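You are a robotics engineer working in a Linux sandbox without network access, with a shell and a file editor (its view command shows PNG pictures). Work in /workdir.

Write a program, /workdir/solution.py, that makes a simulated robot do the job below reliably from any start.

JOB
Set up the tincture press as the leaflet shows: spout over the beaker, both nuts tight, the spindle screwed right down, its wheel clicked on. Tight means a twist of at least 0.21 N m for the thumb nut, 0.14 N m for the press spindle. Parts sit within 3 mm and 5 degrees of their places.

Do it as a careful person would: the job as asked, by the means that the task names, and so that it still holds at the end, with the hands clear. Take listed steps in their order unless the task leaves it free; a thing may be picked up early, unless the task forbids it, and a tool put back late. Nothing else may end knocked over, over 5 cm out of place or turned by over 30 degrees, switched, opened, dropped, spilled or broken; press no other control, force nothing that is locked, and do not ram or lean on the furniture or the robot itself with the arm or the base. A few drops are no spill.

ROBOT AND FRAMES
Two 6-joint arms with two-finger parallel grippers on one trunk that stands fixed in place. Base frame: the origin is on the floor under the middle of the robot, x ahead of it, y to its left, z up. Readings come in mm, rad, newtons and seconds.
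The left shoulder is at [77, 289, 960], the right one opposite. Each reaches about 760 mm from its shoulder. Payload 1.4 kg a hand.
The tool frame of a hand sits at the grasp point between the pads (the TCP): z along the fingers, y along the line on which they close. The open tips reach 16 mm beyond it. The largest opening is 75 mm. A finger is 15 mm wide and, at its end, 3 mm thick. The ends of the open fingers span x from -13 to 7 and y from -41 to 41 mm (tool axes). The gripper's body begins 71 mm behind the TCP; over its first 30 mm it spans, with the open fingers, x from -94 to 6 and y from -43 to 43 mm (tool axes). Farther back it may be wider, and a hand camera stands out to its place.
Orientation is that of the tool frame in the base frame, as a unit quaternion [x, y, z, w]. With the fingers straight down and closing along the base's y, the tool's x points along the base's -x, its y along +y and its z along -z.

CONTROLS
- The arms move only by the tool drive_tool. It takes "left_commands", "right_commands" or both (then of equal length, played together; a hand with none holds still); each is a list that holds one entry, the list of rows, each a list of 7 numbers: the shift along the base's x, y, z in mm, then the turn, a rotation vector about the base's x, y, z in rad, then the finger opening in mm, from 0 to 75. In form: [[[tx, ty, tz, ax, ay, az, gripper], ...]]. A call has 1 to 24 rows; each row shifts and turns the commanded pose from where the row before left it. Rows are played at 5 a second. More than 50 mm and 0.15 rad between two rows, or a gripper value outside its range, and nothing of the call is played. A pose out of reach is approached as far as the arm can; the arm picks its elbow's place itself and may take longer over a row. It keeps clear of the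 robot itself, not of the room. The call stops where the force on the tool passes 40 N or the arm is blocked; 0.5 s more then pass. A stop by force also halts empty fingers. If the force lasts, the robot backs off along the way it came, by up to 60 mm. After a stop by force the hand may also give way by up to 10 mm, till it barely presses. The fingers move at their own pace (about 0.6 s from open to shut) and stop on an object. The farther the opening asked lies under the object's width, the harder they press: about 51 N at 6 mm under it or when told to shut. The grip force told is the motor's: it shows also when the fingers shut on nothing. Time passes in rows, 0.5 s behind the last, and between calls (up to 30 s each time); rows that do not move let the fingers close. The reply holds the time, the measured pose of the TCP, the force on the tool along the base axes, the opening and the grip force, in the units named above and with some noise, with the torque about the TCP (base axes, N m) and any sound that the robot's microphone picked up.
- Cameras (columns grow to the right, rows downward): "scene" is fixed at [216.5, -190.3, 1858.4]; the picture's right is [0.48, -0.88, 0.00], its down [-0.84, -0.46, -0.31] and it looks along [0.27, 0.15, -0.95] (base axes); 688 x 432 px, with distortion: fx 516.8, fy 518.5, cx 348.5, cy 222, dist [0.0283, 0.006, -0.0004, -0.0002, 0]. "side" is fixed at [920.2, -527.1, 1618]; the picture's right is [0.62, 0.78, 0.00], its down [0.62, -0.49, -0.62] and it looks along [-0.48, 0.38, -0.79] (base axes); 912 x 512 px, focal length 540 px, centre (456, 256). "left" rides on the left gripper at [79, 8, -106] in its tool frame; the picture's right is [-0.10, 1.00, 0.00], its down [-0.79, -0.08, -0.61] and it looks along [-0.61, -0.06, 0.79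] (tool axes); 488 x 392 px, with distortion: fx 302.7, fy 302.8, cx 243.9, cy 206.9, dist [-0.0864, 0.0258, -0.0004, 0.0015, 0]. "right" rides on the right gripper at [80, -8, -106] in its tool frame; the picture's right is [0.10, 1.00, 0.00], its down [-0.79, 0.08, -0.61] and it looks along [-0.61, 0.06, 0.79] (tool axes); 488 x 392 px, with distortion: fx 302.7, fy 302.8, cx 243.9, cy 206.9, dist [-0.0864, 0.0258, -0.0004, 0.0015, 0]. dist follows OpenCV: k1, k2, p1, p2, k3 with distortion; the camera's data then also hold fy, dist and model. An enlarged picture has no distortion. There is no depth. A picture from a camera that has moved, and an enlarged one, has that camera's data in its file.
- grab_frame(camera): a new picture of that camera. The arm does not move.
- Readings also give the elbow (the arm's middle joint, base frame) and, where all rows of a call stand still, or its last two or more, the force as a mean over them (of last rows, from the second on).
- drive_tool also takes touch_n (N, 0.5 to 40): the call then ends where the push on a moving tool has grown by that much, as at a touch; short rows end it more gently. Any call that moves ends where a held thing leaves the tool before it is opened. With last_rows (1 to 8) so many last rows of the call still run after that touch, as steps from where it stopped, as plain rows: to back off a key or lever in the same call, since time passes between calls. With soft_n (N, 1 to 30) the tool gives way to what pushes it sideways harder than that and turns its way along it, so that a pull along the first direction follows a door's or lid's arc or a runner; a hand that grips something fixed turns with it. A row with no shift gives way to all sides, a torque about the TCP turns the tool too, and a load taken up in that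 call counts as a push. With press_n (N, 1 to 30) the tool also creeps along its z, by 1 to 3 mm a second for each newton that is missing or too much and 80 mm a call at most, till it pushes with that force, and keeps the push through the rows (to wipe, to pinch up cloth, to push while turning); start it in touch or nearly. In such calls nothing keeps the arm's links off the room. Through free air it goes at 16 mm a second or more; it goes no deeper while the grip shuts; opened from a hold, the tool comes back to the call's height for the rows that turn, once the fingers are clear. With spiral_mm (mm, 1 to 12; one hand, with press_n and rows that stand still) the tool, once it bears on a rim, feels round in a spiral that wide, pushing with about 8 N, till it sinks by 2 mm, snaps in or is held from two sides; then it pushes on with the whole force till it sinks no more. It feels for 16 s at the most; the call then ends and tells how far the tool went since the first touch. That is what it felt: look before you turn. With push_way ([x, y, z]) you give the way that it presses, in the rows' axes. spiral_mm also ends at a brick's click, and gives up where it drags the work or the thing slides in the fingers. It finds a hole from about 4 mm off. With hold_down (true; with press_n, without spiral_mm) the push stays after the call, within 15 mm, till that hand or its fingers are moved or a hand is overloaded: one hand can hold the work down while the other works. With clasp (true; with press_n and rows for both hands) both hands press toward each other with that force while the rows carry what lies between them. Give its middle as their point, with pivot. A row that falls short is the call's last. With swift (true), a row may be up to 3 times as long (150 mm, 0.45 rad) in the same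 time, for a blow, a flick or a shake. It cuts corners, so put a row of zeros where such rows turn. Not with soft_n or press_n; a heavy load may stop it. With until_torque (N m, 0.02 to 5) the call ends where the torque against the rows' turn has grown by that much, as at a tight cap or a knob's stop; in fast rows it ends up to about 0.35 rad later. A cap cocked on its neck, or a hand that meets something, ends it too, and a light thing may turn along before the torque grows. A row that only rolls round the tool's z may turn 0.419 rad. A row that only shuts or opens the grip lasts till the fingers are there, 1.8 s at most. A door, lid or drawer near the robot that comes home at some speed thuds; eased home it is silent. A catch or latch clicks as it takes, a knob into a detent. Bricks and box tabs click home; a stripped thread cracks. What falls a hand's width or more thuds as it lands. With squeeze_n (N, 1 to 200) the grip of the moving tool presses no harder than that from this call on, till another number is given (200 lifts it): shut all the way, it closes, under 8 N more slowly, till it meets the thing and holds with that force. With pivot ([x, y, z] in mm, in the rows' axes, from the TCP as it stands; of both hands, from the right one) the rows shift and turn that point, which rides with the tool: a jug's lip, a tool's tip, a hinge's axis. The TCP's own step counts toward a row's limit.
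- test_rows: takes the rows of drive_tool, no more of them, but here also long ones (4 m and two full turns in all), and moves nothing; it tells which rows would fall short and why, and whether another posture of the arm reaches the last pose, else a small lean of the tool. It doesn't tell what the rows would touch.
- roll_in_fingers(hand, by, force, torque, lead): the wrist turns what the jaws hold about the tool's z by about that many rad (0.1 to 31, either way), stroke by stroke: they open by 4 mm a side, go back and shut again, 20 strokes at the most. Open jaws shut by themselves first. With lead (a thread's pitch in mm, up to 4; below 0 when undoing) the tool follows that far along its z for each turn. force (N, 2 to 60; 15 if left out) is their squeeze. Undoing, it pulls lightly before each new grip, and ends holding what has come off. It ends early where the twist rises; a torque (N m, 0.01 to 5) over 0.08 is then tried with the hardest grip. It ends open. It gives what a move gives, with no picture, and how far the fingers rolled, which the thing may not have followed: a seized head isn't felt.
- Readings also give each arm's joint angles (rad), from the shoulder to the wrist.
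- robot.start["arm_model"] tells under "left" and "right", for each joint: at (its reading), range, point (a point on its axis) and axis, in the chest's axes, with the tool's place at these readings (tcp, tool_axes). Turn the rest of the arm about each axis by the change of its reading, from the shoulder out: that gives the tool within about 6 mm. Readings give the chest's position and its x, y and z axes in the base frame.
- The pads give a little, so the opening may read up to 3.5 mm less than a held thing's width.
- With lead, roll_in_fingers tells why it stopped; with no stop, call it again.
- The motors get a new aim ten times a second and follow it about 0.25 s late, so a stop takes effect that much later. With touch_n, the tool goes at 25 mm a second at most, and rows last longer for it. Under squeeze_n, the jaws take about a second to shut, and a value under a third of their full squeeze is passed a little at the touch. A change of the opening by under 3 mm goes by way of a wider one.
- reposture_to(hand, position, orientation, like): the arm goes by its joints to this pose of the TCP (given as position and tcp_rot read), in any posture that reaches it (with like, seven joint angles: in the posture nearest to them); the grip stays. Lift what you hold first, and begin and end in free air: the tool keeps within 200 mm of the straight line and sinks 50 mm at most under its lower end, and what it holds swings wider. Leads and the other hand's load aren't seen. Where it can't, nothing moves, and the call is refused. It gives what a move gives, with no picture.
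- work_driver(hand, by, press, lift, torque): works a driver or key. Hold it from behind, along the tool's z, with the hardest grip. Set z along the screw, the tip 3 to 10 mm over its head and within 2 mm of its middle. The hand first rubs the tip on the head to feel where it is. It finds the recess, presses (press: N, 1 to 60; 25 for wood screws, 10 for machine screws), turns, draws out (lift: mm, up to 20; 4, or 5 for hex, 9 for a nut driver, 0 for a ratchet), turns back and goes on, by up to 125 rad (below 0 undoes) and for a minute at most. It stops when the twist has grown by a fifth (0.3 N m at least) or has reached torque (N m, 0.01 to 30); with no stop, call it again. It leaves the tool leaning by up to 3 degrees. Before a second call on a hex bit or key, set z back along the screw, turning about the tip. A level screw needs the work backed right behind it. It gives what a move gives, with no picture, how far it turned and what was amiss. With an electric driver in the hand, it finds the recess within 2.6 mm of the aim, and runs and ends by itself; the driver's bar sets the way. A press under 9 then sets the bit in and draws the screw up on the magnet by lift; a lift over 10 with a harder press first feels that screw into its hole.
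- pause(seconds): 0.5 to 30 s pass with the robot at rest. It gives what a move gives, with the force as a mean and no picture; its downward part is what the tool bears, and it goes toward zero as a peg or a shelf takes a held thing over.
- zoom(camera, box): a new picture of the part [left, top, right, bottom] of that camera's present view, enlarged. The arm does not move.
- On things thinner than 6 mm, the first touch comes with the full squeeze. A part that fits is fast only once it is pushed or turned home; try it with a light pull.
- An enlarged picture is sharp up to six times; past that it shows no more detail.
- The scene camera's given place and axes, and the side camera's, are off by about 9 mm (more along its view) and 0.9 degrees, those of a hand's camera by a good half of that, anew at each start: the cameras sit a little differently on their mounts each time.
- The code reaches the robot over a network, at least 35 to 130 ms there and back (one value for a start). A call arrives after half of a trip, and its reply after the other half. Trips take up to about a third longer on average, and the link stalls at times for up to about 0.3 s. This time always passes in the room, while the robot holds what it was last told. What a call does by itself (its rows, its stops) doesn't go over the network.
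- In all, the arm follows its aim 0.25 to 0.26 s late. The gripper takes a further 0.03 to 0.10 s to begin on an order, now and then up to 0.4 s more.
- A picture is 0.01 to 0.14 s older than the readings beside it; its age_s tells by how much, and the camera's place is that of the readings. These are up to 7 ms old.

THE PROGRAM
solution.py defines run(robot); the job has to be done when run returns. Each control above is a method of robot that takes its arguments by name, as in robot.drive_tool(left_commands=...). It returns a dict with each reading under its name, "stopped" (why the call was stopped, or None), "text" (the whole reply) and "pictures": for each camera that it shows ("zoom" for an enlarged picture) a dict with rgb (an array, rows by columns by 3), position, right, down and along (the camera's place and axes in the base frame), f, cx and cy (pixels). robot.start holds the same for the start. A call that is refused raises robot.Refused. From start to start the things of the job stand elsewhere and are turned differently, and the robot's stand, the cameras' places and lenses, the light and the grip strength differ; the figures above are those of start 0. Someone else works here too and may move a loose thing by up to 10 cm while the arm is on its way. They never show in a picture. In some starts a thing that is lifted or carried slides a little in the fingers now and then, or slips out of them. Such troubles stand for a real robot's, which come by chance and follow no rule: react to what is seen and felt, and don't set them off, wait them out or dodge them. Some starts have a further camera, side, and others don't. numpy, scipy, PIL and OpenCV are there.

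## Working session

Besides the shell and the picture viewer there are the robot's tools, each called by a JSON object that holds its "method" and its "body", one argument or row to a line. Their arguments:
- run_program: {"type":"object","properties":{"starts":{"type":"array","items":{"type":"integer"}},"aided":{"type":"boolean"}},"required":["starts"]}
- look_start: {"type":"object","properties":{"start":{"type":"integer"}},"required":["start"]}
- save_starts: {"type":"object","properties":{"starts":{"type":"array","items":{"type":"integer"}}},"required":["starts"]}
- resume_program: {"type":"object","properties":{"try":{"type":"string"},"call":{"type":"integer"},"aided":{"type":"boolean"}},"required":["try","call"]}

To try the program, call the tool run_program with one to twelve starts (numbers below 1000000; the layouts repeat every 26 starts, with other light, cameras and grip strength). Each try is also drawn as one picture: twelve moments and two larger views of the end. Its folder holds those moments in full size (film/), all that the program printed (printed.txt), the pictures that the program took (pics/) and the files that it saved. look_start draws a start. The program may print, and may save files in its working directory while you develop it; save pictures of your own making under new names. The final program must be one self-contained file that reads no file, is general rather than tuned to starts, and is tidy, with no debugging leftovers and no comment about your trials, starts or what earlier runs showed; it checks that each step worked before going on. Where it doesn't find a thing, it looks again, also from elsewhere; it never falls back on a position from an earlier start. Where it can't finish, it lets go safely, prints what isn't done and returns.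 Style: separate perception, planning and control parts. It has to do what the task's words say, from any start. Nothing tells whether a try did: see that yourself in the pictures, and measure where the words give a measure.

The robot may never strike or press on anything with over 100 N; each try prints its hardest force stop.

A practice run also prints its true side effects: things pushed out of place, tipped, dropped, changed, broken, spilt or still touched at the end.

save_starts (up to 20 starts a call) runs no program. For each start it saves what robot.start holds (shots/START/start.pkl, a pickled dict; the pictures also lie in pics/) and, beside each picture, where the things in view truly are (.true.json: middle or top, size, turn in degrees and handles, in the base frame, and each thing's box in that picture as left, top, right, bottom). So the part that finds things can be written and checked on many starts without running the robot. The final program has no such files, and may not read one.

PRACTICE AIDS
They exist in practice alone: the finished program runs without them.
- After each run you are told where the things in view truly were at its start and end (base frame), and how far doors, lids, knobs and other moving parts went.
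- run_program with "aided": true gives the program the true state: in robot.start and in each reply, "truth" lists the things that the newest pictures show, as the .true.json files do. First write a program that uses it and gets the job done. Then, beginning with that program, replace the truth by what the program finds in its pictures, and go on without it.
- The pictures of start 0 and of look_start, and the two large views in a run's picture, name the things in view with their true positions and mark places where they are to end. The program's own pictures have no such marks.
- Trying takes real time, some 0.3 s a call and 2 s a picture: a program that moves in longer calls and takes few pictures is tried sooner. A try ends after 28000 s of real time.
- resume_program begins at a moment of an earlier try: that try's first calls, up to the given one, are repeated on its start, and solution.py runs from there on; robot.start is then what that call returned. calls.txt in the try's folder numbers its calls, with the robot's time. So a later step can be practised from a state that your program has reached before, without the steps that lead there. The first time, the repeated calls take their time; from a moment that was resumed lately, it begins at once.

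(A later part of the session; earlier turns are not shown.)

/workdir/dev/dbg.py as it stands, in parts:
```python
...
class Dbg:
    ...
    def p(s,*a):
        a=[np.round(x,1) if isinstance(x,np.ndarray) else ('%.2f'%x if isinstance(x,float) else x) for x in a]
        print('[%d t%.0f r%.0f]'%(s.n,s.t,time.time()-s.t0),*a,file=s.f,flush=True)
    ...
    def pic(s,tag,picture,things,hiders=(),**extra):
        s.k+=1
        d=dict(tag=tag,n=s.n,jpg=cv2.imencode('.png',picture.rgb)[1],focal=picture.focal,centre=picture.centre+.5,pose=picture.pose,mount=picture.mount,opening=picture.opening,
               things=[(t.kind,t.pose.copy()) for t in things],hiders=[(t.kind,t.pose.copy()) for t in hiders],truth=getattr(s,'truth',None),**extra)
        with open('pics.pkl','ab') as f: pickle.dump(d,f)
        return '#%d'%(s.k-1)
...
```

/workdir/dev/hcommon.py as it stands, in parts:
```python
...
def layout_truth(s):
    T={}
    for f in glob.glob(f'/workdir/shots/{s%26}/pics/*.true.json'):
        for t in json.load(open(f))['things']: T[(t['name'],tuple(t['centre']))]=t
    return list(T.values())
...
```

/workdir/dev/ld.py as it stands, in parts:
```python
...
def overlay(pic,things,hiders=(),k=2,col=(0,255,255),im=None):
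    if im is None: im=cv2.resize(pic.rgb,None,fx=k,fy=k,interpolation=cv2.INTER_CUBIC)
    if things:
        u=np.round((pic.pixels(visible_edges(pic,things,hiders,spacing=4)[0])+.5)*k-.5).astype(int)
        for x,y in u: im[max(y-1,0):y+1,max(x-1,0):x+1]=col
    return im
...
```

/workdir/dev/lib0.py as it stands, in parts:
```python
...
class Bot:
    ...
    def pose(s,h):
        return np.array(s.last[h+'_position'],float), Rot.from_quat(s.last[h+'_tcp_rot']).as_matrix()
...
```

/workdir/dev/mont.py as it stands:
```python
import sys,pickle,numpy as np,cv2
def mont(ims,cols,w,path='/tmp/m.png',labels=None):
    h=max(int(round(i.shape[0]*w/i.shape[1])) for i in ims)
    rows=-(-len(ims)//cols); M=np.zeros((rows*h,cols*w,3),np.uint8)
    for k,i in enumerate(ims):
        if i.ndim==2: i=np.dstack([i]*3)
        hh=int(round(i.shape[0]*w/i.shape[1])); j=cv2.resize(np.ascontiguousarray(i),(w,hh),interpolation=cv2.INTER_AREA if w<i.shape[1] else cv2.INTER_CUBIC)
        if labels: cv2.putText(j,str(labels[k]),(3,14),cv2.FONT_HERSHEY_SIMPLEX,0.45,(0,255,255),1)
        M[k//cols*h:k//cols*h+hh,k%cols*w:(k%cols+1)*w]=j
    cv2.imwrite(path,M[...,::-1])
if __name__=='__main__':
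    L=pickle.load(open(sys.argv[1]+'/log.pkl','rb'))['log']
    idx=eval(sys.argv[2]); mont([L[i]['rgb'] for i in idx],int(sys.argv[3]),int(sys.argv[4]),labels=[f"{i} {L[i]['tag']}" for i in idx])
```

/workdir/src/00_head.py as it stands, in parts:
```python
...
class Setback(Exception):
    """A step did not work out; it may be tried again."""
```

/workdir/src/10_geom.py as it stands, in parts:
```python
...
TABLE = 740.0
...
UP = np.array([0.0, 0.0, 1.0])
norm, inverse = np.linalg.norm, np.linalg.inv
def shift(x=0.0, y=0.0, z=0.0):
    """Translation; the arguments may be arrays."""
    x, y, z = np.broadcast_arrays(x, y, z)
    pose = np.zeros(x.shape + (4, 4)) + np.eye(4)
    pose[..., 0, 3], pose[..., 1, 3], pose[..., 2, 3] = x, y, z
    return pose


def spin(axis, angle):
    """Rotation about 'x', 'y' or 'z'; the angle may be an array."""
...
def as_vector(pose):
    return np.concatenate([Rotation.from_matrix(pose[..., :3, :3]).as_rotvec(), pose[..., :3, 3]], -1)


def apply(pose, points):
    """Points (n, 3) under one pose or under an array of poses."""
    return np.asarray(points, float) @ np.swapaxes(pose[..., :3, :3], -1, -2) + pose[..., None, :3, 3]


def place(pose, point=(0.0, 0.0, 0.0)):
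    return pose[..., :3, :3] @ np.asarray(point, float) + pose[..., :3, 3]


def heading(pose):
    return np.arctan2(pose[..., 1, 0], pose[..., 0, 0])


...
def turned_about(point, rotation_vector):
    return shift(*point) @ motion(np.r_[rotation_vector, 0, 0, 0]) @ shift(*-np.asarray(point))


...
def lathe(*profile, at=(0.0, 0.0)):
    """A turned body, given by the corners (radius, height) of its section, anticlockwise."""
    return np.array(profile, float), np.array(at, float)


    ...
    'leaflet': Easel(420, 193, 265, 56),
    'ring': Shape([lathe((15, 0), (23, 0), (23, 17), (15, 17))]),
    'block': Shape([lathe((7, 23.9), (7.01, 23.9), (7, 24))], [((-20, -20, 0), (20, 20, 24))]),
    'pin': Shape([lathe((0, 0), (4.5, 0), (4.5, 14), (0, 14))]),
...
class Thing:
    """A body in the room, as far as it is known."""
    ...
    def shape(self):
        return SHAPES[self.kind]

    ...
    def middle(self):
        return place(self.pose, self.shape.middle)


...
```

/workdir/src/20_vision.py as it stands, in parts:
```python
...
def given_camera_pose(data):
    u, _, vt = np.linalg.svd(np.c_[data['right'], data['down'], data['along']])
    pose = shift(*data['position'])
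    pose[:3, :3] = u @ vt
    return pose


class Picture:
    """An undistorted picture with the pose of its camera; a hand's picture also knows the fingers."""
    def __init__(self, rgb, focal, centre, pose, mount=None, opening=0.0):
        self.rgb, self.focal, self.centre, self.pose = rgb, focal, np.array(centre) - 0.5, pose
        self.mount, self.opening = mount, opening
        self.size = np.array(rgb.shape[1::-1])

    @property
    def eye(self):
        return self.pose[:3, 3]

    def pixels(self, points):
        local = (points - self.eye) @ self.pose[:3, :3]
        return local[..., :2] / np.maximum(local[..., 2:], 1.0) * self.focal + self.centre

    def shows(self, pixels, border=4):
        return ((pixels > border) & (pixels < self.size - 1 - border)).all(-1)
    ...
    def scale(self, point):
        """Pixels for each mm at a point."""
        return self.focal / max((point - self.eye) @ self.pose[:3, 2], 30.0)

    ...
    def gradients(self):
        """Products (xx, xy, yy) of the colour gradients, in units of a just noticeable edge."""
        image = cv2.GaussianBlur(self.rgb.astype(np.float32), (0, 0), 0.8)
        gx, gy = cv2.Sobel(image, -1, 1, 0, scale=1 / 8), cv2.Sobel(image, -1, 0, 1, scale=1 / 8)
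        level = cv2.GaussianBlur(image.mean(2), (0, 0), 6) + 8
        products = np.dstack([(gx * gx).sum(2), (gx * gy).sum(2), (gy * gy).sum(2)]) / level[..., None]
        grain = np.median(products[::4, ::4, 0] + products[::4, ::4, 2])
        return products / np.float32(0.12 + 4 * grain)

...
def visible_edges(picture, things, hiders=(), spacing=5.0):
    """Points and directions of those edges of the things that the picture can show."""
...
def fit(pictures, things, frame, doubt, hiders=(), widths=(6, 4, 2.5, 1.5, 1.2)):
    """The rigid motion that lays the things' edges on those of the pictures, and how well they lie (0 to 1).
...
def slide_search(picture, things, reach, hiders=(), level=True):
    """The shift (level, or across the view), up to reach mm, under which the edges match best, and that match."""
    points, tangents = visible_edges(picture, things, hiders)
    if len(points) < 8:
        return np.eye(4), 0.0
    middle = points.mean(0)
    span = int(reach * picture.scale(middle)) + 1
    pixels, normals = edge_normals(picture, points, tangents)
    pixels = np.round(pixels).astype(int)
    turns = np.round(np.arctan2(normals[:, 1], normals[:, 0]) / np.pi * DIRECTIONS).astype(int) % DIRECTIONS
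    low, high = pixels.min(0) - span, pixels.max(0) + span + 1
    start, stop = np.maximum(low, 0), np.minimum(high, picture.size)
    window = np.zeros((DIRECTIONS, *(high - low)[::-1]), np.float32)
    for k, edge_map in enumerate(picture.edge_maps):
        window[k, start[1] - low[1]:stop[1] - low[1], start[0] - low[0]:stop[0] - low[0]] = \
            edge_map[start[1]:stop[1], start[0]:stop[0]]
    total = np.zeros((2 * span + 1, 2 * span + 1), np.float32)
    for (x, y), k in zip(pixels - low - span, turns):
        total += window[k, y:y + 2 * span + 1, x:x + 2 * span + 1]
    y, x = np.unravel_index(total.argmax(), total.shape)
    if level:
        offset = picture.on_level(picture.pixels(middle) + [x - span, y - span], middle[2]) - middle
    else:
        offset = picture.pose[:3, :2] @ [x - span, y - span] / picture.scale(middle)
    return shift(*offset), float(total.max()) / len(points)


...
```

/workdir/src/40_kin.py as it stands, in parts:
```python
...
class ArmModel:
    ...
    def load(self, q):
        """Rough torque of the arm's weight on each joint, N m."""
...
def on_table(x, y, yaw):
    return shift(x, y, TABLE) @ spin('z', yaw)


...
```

```bash
cd /workdir; cat > src/30_survey.py <<'E'
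# ======================================================================================
# Perception: finding things in a view of the whole table
# ======================================================================================

TOP_VIEW_SCALE = 1.4


def top_view(tiles, pose, area):
    """Joins enlarged pictures of a camera at pose into one that looks straight down on the points of area."""
    down = shift(*place(pose)) @ spin('z', -np.pi / 2) @ spin('x', np.pi)
    focal = TOP_VIEW_SCALE * (place(pose)[2] - TABLE)
    pixels = Picture(np.zeros((1, 1, 3)), focal, (0.5, 0.5), down).pixels(area)
    centre, size = -pixels.min(0), tuple(int(v) // 2 * 2 for v in np.ptp(pixels, axis=0))
    total, weight = np.zeros((*size[::-1], 3), np.float32), np.zeros(size[::-1], np.float32)
    for tile in tiles:
        lens = np.array([[tile['f'], 0, tile['cx'] - 0.5], [0, tile['f'], tile['cy'] - 0.5], [0, 0, 1]])
        warp = np.array([[focal, 0, centre[0]], [0, focal, centre[1]], [0, 0, 1]]) @ (inverse(down) @ pose)[:3, :3]
        warp = warp @ inverse(lens)
        rows, columns = (np.minimum(np.arange(n), np.arange(n)[::-1]).clip(0, 20) for n in tile['rgb'].shape[:2])
        share = cv2.warpPerspective(np.outer(rows, columns).astype(np.float32), warp, size) + 1e-5
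        total += share[..., None] * cv2.warpPerspective(tile['rgb'], warp, size, flags=cv2.INTER_CUBIC,
                                                        borderMode=cv2.BORDER_REPLICATE)
        weight += share
    picture = Picture((total / weight[..., None]).astype(np.uint8), focal, centre + 0.5, down)
    picture.blank = cv2.dilate((weight < 0.5).astype(np.uint8), np.ones((7, 7))) > 0
    return picture


def grid(frame, low, high, step):
    """Points on the table, about step apart, that fill a rectangle given in a frame."""
    x, y = (np.linspace(a, b, 2 * int(np.ceil((b - a) / step)) + 1)[1::2] for a, b in zip(low, high))
    return apply(frame, [(a, b, 0) for a in x for b in y])


def yaws(count, whole=2 * np.pi):
    return spin('z', np.arange(count) * whole / count)


def candidates(picture, kind, turns, spots, reach, count):
    """The best matches, at different places, of a thing in any of the turns within reach of any of the spots."""
    found = []
    for spot, turn in itertools.product(spots, turns):
        guess = shift(*spot) @ turn
        move, score = slide_search(picture.halved, [Thing(kind, guess)], reach)
        found.append((score, Thing(kind, move @ guess)))
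    best = []
    for _, thing in sorted(found, key=lambda entry: -entry[0]):
        if len(best) < count and all(norm(thing.middle - other.middle) > 15 for other in best):
            best.append(thing)
    return best


def refine(picture, thing, doubt=(0.005, 0.005, 0.1, 5, 5, 2), hiders=(), widths=(4, 2.5, 1.5, 1.2)):
    """(score, thing) after fitting it to the picture."""
    move, score = fit([picture], [thing], shift(*thing.middle), doubt, hiders, widths)
    return score, Thing(thing.kind, move @ thing.pose)
E
python3 - <<'E'
s=open('/workdir/src/20_vision.py').read()
s=s.replace("""        self.size = np.array(rgb.shape[1::-1])

""","""        self.size = np.array(rgb.shape[1::-1])
        self.blank = np.zeros(rgb.shape[:2], bool)

    @cached_property
    def halved(self):
        half = Picture(cv2.resize(self.rgb, None, fx=0.5, fy=0.5, interpolation=cv2.INTER_AREA), self.focal / 2,
                       (self.centre + 0.5) / 2, self.pose, self.mount, self.opening)
        half.blank = self.blank[::2, ::2][:half.size[1], :half.size[0]]
        return half

""",1)
s=s.replace("""        grain = np.median(products[::4, ::4, 0] + products[::4, ::4, 2])
""","""        products[self.blank] = 0
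        grain = np.median((products[::4, ::4, 0] + products[::4, ::4, 2])[~self.blank[::4, ::4]])
""")
s=s.replace("""    start, stop = np.maximum(low, 0), np.minimum(high, picture.size)
""","""    start, stop = np.maximum(low, 0), np.minimum(high, picture.size)
""")
open('/workdir/src/20_vision.py','w').write(s)
E
cat > dev/sv.py <<'E'
exec(open('/workdir/dev/ld.py').read().split("if __name__")[0]); exec(open('/workdir/dev/hcommon.py').read())
SV=(2,3,4,6,8,9,10,12,13,14)
def mosaic(s):
    L=pickle.load(open(f'/workdir/runs/012_start{s}/log.pkl','rb'))['log']; tiles=[l for l in L if l['tag']=='tile']; truth=[l for l in L if l['tag']=='full'][0]['truth']
    area=np.array([(x,y,740) for x in (-100,1050) for y in (-750,900)],float)
    return top_view(tiles,given_camera_pose(tiles[0]),area),truth
E
cat > /tmp/t.py <<'E'
exec(open('/workdir/dev/sv.py').read())
ims=[]
for s in SV:
    t=time.time(); pic,truth=mosaic(s); t1=time.time()
    sp=grid(np.eye(4),(100,-500),(750,700),130)+[0,0,740]
    c=candidates(pic,'base',yaws(60),sp,65,4); t2=time.time()
    r=sorted([refine(pic,b,(.005,.005,.1,8,8,8),widths=(8,6,4,2.5,1.5,1.2)) for b in c],key=lambda e:-e[0])
    tb=[t for t in truth if t['name']=='press base'][0]
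    print(s,pic.size,'%.1f %.1f'%(t1-t,t2-t1),[round(x[0],2) for x in r],place(r[0][1].pose),np.degrees(heading(r[0][1].pose)).round(),tb['centre'],tb['yaw'],flush=True)
    t=time.time(); sp=grid(np.eye(4),(50,-550),(700,750),330)+[0,0,740]
    c=candidates(pic,'board',yaws(90,np.pi),sp,170,6)
    r=sorted([refine(pic,b,(.005,.005,.1,8,8,8),widths=(8,6,4,2.5,1.5,1.2)) for b in c],key=lambda e:-e[0])
    print('   %.1f'%(time.time()-t),[(round(x[0],2),place(x[1].pose).round().tolist()) for x in r[:4]],[t['centre'] for t in layout_truth(s) if 'board' in t['name']],flush=True)
E
python3 /tmp/t.py
```

```text
2 [2310 1610] 2.5 24.1 [0.72, 0.45, 0.24, 0.19] [487.62 -92.66 721.39] -85.0 [484.0, -89.0, 834.0] -85.0
   8.5 [(0.85, [467.0, -399.0, 722.0]), (0.55, [432.0, -430.0, 749.0]), (0.47, [420.0, -144.0, 750.0]), (0.39, [386.0, 264.0, 727.0])] [[465.0, -395.0, 756.0], [466.0, 233.0, 752.0]]
3 [2310 1608] 2.4 27.0 [0.7, 0.4, 0.26, 0.26] [444.98   5.78 746.72] 86.0 [451.0, 4.0, 834.0] 86.0
   8.5 [(0.78, [421.0, 404.0, 749.0]), (0.72, [390.0, -248.0, 745.0]), (0.52, [457.0, 440.0, 735.0]), (0.38, [40.0, 585.0, 739.0])] [[396.0, -250.0, 756.0], [426.0, 401.0, 752.0]]
4 [2310 1610] 3.7 32.4 [0.67, 0.42, 0.25, 0.15] [434.48 -93.74 750.45] -61.0 [434.0, -84.0, 834.0] -62.0
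   10.8 [(0.78, [521.0, -363.0, 755.0]), (0.72, [488.0, 273.0, 744.0]), (0.51, [428.0, 307.0, 748.0]), (0.5, [426.0, 554.0, 749.0])] [[489.0, 281.0, 752.0], [520.0, -352.0, 756.0]]
6 [2310 1610] 6.7 33.6 [0.65, 0.42, 0.28, 0.18] [464.18 146.89 714.33] 96.0 [481.0, 142.0, 834.0] 96.0
   10.5 [(0.68, [384.0, 424.0, 729.0]), (0.59, [373.0, -177.0, 735.0]), (0.45, [353.0, 460.0, 739.0]), (0.39, [308.0, 137.0, 735.0])] [[400.0, -188.0, 756.0], [409.0, 417.0, 752.0]]
8 [2310 1610] 4.3 33.9 [0.65, 0.41, 0.24, 0.19] [417.04  27.67 741.64] -36.0 [404.0, 27.0, 834.0] -37.0
   9.4 [(0.91, [428.0, -245.0, 740.0]), (0.71, [428.0, 367.0, 740.0]), (0.6, [316.0, -246.0, 736.0]), (0.56, [463.0, -280.0, 738.0])] [[415.0, 365.0, 752.0], [415.0, -245.0, 756.0]]
9 [2310 1610] 3.5 32.9 [0.7, 0.42, 0.27, 0.27] [466.64 -52.77 715.89] 28.0 [464.0, -69.0, 834.0] 29.0
   10.1 [(0.59, [405.0, -351.0, 732.0]), (0.57, [398.0, 287.0, 737.0]), (0.51, [361.0, -354.0, 714.0]), (0.43, [368.0, 289.0, 729.0])] [[415.0, -369.0, 756.0], [400.0, 277.0, 752.0]]
10 [2310 1610] 5.3 33.9 [0.7, 0.7, 0.44, 0.25] [379.57 380.65 729.9 ] -146.0 [370.0, 406.0, 834.0] -146.0
   10.1 [(0.69, [569.0, 158.0, 741.0]), (0.5, [558.0, 612.0, 743.0]), (0.5, [562.0, 664.0, 734.0]), (0.45, [580.0, 650.0, 739.0])] [[153.0, 593.0, 752.0]]
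12 [2310 1608] 5.4 28.6 [0.74, 0.49, 0.2, 0.2] [376.87  76.4  734.54] -27.0 [386.0, 67.0, 834.0] -27.0
   6.4 [(0.9, [456.0, 326.0, 738.0]), (0.77, [440.0, -279.0, 732.0]), (0.54, [372.0, 292.0, 736.0]), (0.52, [370.0, 42.0, 745.0])] [[465.0, 315.0, 752.0], [450.0, -288.0, 756.0]]
13 [2310 1610] 2.6 24.1 [0.74, 0.42, 0.28, 0.17] [446.06  49.72 730.64] 176.0 [479.0, 35.0, 834.0] 176.0
   9.0 [(0.7, [389.0, 392.0, 735.0]), (0.68, [380.0, -250.0, 728.0]), (0.47, [374.0, 3.0, 734.0]), (0.46, [419.0, -215.0, 731.0])] [[414.0, -264.0, 756.0], [422.0, 376.0, 752.0]]
14 [2310 1610] 2.2 28.8 [0.72, 0.44, 0.21, 0.2] [350.39  54.33 741.22] -178.0 [358.0, 46.0, 834.0] -178.0
   10.4 [(0.78, [393.0, -248.0, 734.0]), (0.65, [401.0, 398.0, 741.0]), (0.39, [395.0, 401.0, 736.0]), (0.39, [73.0, 16.0, 739.0])] [[410.0, 389.0, 752.0], [400.0, -256.0, 756.0]]
```

```bash
cd /workdir; cat >> src/30_survey.py <<'E'


def best_match(picture, kind, turns, spots, reach, tilt=0.005):
    """(score, thing) of the one large thing of a kind."""
    return max((refine(picture, thing, (tilt, tilt, 0.1, 8, 8, 8), widths=(8, 6, 4, 2.5, 1.5, 1.2))
                for thing in candidates(picture, kind, turns, spots, reach, 4)), key=lambda entry: entry[0])


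def find_base(picture):
    """The base, and the motion of the camera under which it stands level on the table."""
    score, base = best_match(picture, 'base', yaws(60), grid(shift(z=TABLE), (100, -550), (750, 550), 130), 65, 0.015)
    if score < 0.45:
        raise Setback('the base is not in sight')
    move = turned_about(picture.eye, np.cross(base.pose[:3, 2], UP))
    move = shift(z=TABLE - place(move @ base.pose)[2]) @ move
    return Thing('base', on_table(*place(move @ base.pose)[:2], heading(base.pose))), move
E
cat > /tmp/t.py <<'E'
exec(open('/workdir/dev/sv.py').read())
import multiprocessing as mp
def one(s):
    cv2.setNumThreads(1)
    pic,truth=mosaic(s); b,move=find_base(pic); pic.pose=move@pic.pose; pic.halved.pose=pic.pose
    tb=[t for t in truth if t['name']=='press base'][0]
    sp=grid(shift(z=740),(50,-550),(700,750),330)
    c=candidates(pic,'board',yaws(90,np.pi),sp,170,8)
    r=sorted([refine(pic,x,(.002,.002,.1,8,8,2),widths=(8,6,4,2.5,1.5,1.2)) for x in c],key=lambda e:-e[0])
    pickle.dump((pic.rgb,pic.focal,pic.centre+.5,pic.pose,pic.blank,b.pose,truth,[(x[0],x[1].pose) for x in r]),open(f'/tmp/sv{s}.pkl','wb'))
    print(s,(place(b.pose)-tb['centre'])[:2],(as_vector(move)[:3]*1e3).round(),[(round(x[0],2),place(x[1].pose).round().tolist()) for x in r[:4]],flush=True)
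with mp.Pool(2) as p: p.map(one,SV)
E
OMP_NUM_THREADS=1 OPENBLAS_NUM_THREADS=1 python3 /tmp/t.py
```

```text
4 [-10.23   4.01] [12. 10.  0.] [(0.79, [510.0, -350.0, 739.0]), (0.72, [477.0, 287.0, 739.0]), (0.58, [381.0, 286.0, 740.0]), (0.52, [418.0, 321.0, 741.0])]
2 [-1.72  1.66] [4. 5. 0.] [(0.85, [462.0, -394.0, 739.0]), (0.74, [465.0, 237.0, 738.0]), (0.53, [427.0, -428.0, 740.0]), (0.44, [413.0, -143.0, 739.0])]
3 [-3.65 -2.83] [-3. -2.  0.] [(0.78, [424.0, 399.0, 741.0]), (0.72, [392.0, -253.0, 739.0]), (0.51, [459.0, 435.0, 740.0]), (0.41, [362.0, -253.0, 737.0])]
6 [-0.17  2.51] [ -2. -12.   0.] [(0.73, [406.0, 421.0, 745.0]), (0.63, [400.0, -188.0, 739.0]), (0.58, [361.0, 423.0, 746.0]), (0.46, [375.0, 457.0, 740.0])]
10 [-1.19  1.78] [18.  7.  0.] [(0.7, [559.0, 185.0, 743.0]), (0.5, [554.0, 642.0, 740.0]), (0.48, [554.0, 691.0, 744.0]), (0.46, [517.0, 90.0, 743.0])]
8 [2.39 2.84] [ 2. 10.  0.] [(0.91, [417.0, -243.0, 738.0]), (0.71, [417.0, 369.0, 740.0]), (0.59, [305.0, -243.0, 736.0]), (0.56, [452.0, -278.0, 740.0])]
12 [-5.24  6.12] [-3. -3.  0.] [(0.9, [460.0, 323.0, 742.0]), (0.77, [444.0, -283.0, 739.0]), (0.54, [376.0, 289.0, 740.0]), (0.51, [374.0, 38.0, 740.0])]
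9 [7.4  0.82] [-11.  -3.   0.] [(0.85, [418.0, -368.0, 739.0]), (0.65, [411.0, 279.0, 740.0]), (0.52, [366.0, -369.0, 740.0]), (0.43, [369.0, -119.0, 740.0])]
13 [-9.84  3.  ] [-11. -23.   0.] [(0.73, [412.0, 381.0, 738.0]), (0.7, [404.0, -263.0, 738.0]), (0.47, [361.0, 381.0, 739.0]), (0.46, [442.0, -229.0, 742.0])]
14 [-5.12  4.67] [-3. -2.  0.] [(0.78, [396.0, -252.0, 735.0]), (0.65, [403.0, 395.0, 739.0]), (0.43, [427.0, -3.0, 743.0]), (0.4, [73.0, 648.0, 740.0])]
```

```bash
cd /workdir; cat >> dev/sv.py <<'E'
def cached(s):
    rgb,f,c,pose,blank,b,truth,boards=pickle.load(open(f'/tmp/sv{s}.pkl','rb')); pic=Picture(rgb,f,c,pose); pic.blank=blank
    return pic,Thing('base',b),truth,[Thing('board',p) for _,p in boards]
def crop(pic,things,middle,r,k=3):
    u=pic.pixels(middle).astype(int); n=int(r*pic.scale(middle)); lo=np.maximum(u-n,0)
    sub=Picture(np.ascontiguousarray(pic.rgb[lo[1]:u[1]+n,lo[0]:u[0]+n]),pic.focal,pic.centre+.5-lo,pic.pose); return overlay(sub,things,k=k)
E
cat > /tmp/t.py <<'E'
exec(open('/workdir/dev/sv.py').read())
ims=[]
for s in (2,4,8,12,13,14):
    pic,base,truth,boards=cached(s); boards=sorted(boards[:2],key=lambda b:-b.middle[1])
    for b in boards:
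        b.pose=on_table(*b.middle[:2],heading(b.pose)+np.pi*(np.sin(heading(b.pose))>0))
    out=[]
    for kind,b,spots in (('ring',boards[0],[(80,-100)]),('block',boards[1],[(70,110)]),('pin',boards[1],[(-85,110)]),('pin',boards[1],[(-25,110)])):
        c=candidates(pic,kind,[spin('z',heading(b.pose))],apply(b.pose,[(*p,8) for p in spots]),25,1)
        sc,t=refine(pic,c[0],(.002,.002,.05,5,5,.5)); out.append((kind,round(sc,2),place(inverse(b.pose)@t.pose).round(1).tolist()))
        if s in (2,8,13): ims.append(crop(pic,[t],t.middle,45,4))
    print(s,out)
mont(ims,4,400)
E
python3 /tmp/t.py
```

```text
2 [('ring', 0.47, [74.2, -94.9, 8.0]), ('block', 0.7, [65.1, 110.3, 8.0]), ('pin', 0.65, [-84.9, 110.7, 8.0]), ('pin', 0.67, [-29.9, 110.7, 8.0])]
4 [('ring', 0.39, [75.3, -94.7, 8.0]), ('block', 0.7, [64.8, 110.4, 8.0]), ('pin', 0.64, [-85.3, 110.8, 8.0]), ('pin', 0.64, [-30.0, 110.8, 8.0])]
8 [('ring', 0.41, [76.8, -95.0, 8.0]), ('block', 0.67, [64.8, 110.0, 8.0]), ('pin', 0.4, [-88.4, 118.4, 8.0]), ('pin', 0.45, [-33.7, 118.1, 8.0])]
12 [('ring', 0.43, [76.9, -94.7, 8.0]), ('block', 0.75, [64.9, 110.3, 8.0]), ('pin', 0.61, [-84.7, 111.0, 8.0]), ('pin', 0.64, [-29.5, 110.9, 8.0])]
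13 [('ring', 0.44, [76.7, -93.4, 8.0]), ('block', 0.65, [64.8, 110.8, 8.0]), ('pin', 0.39, [-89.8, 118.5, 8.0]), ('pin', 0.22, [-33.9, 118.4, 8.0])]
14 [('ring', 0.43, [76.8, -94.5, 8.0]), ('block', 0.61, [64.0, 109.5, 8.0]), ('pin', 0.29, [-91.2, 115.9, 8.0]), ('pin', 0.63, [-30.3, 109.9, 8.0])]
```

View /tmp/m.png

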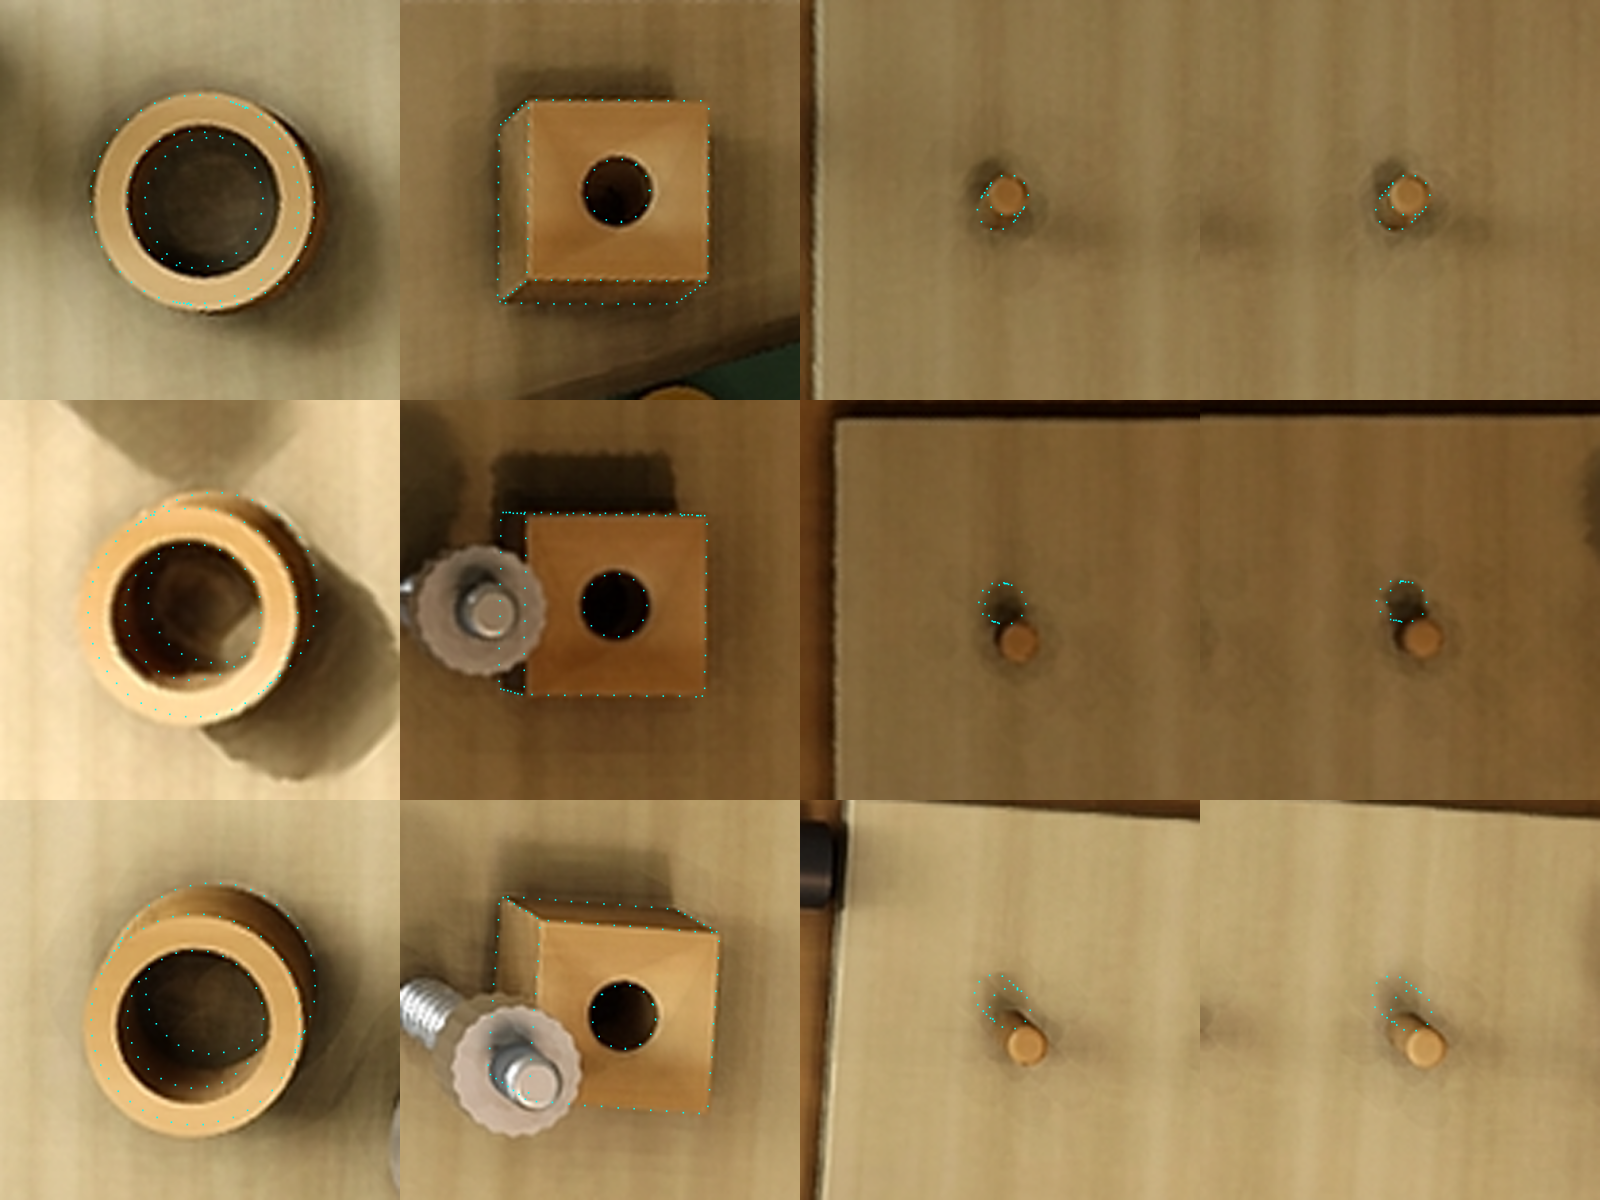

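```bash
cd /workdir; python3 - <<'E'
s=open('/workdir/src/10_geom.py').read()
s=s.replace("lathe((15, 0), (23, 0), (23, 17), (15, 17))","lathe((16.6, 0), (24, 0), (24, 17), (16.6, 17))").replace("lathe((7, 23.9), (7.01, 23.9), (7, 24))","lathe((7.6, 23.9), (7.61, 23.9), (7.6, 24))")
open('/workdir/src/10_geom.py','w').write(s)
s=open('/workdir/src/30_survey.py').read()
s+='''

FIXTURES = [[('ring', 75, -95)], [('block', 65, 110), ('pin', -85, 110), ('pin', -30, 110)]]
BOARD_DISTANCE = 630.0


def find_boards(picture, base):
    """The two boards, which lie side by side with the base between them, and what is fixed on them."""
    score, first = best_match(picture, 'board', yaws(90, np.pi), grid(shift(z=TABLE), (50, -650), (700, 750), 350), 175)
    beyond = first.pose @ shift(np.sign(place(inverse(first.pose) @ base.pose)[0]) * BOARD_DISTANCE)
    turns = spin('z', heading(first.pose) + np.radians(np.arange(-16, 17, 2)))
    other_score, second = best_match(picture, 'board', turns, [place(beyond)], 90)
    if score < 0.45 or other_score < 0.25:
        raise Setback('the boards are not in sight')
    poses = [on_table(*board.middle[:2], heading(board.pose)) for board in (first, second)]
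    poses = [pose @ spin('z', np.pi * (pose[:3, 1] @ place(base.pose) < 0)) for pose in poses]
    choices = [[Thing(kind, pose @ shift(x, y, 8)) for pose, group in zip(order, FIXTURES) for kind, x, y in group]
               for order in (poses, poses[::-1])]
    fixtures = max(choices, key=lambda things: sum(refine(picture, thing, widths=(2, 1.5))[0] for thing in things))
    return [Thing('board', pose) for pose in poses] + fixtures


def workplace(things):
    """A frame on the table in the middle between the boards; its y points away from the robot."""
    a, b = (thing.pose for thing in things if thing.kind == 'board')
    along = (place(a) - place(b)) * np.sign((place(a) - place(b)) @ a[:3, 0])
    return on_table(*(place(a) + place(b))[:2] / 2, np.arctan2(along[1], along[0]))


def find_leaflet(picture, frame):
    turns = spin('z', heading(frame) + np.radians(np.arange(-21, 22, 3)))
    return best_match(picture, 'leaflet', turns, grid(frame, (-180, 200), (180, 480), 40), 20)
'''
open('/workdir/src/30_survey.py','w').write(s)
E
cat > /tmp/t.py <<'E'
exec(open('/workdir/dev/sv.py').read())
import multiprocessing as mp
def one(s):
    cv2.setNumThreads(1)
    pic,base,truth,_=cached(s); t=time.time(); th=find_boards(pic,base); t1=time.time(); F=workplace(th); sc,lf=find_leaflet(pic,F)
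    print(s,'%.1f %.1f'%(t1-t,time.time()-t1),[place(x.pose).round().tolist() for x in th[:2]],round(sc,2),place(inverse(F)@lf.pose).round(),np.degrees(heading(inverse(F)@lf.pose)).round(),flush=True)
    pickle.dump([(x.kind,x.pose) for x in th+[lf]],open(f'/tmp/fx{s}.pkl','wb'))
    im=pic.rgb.copy()
    for u in pic.pixels(visible_edges(pic,th+[lf,base],spacing=8)[0]).astype(int): cv2.circle(im,tuple(map(int,u)),3,(255,0,255),-1)
    return im
with mp.Pool(2) as p: ims=p.map(one,SV)
mont(ims,4,500,labels=list(map(str,SV)))
E
OMP_NUM_THREADS=1 OPENBLAS_NUM_THREADS=1 python3 /tmp/t.py
```

```text
2 11.7 3.4 [[462.0, -394.0, 740.0], [465.0, 237.0, 740.0]] 0.94 [ 65. 295.   4.] -1.0
4 12.6 3.5 [[510.0, -350.0, 740.0], [477.0, 287.0, 740.0]] 0.99 [ 39. 323.   4.] 1.0
3 12.4 3.8 [[424.0, 399.0, 740.0], [392.0, -253.0, 740.0]] 0.92 [ 35. 317.   9.] 12.0
6 14.3 4.3 [[406.0, 421.0, 740.0], [399.0, -186.0, 740.0]] 0.91 [ 13. 327.   9.] 2.0
8 11.9 3.8 [[417.0, -243.0, 740.0], [417.0, 369.0, 740.0]] 0.95 [ 47. 313.   6.] -8.0
10 14.3 4.4 [[558.0, 185.0, 740.0], [137.0, 585.0, 740.0]] 0.94 [ 23. 296.  10.] -2.0
9 13.1 4.0 [[418.0, -368.0, 740.0], [411.0, 280.0, 740.0]] 0.95 [ 58. 320.   6.] -7.0
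12 12.2 3.9 [[460.0, 323.0, 740.0], [444.0, -282.0, 740.0]] 0.95 [ 29. 323.   5.] -3.0
13 14.0 3.5 [[412.0, 381.0, 740.0], [403.0, -263.0, 740.0]] 0.71 [  4. 315.   9.] 7.0
14 11.3 3.9 [[396.0, -252.0, 740.0], [403.0, 395.0, 740.0]] 0.98 [  5. 332.   2.] 12.0
```

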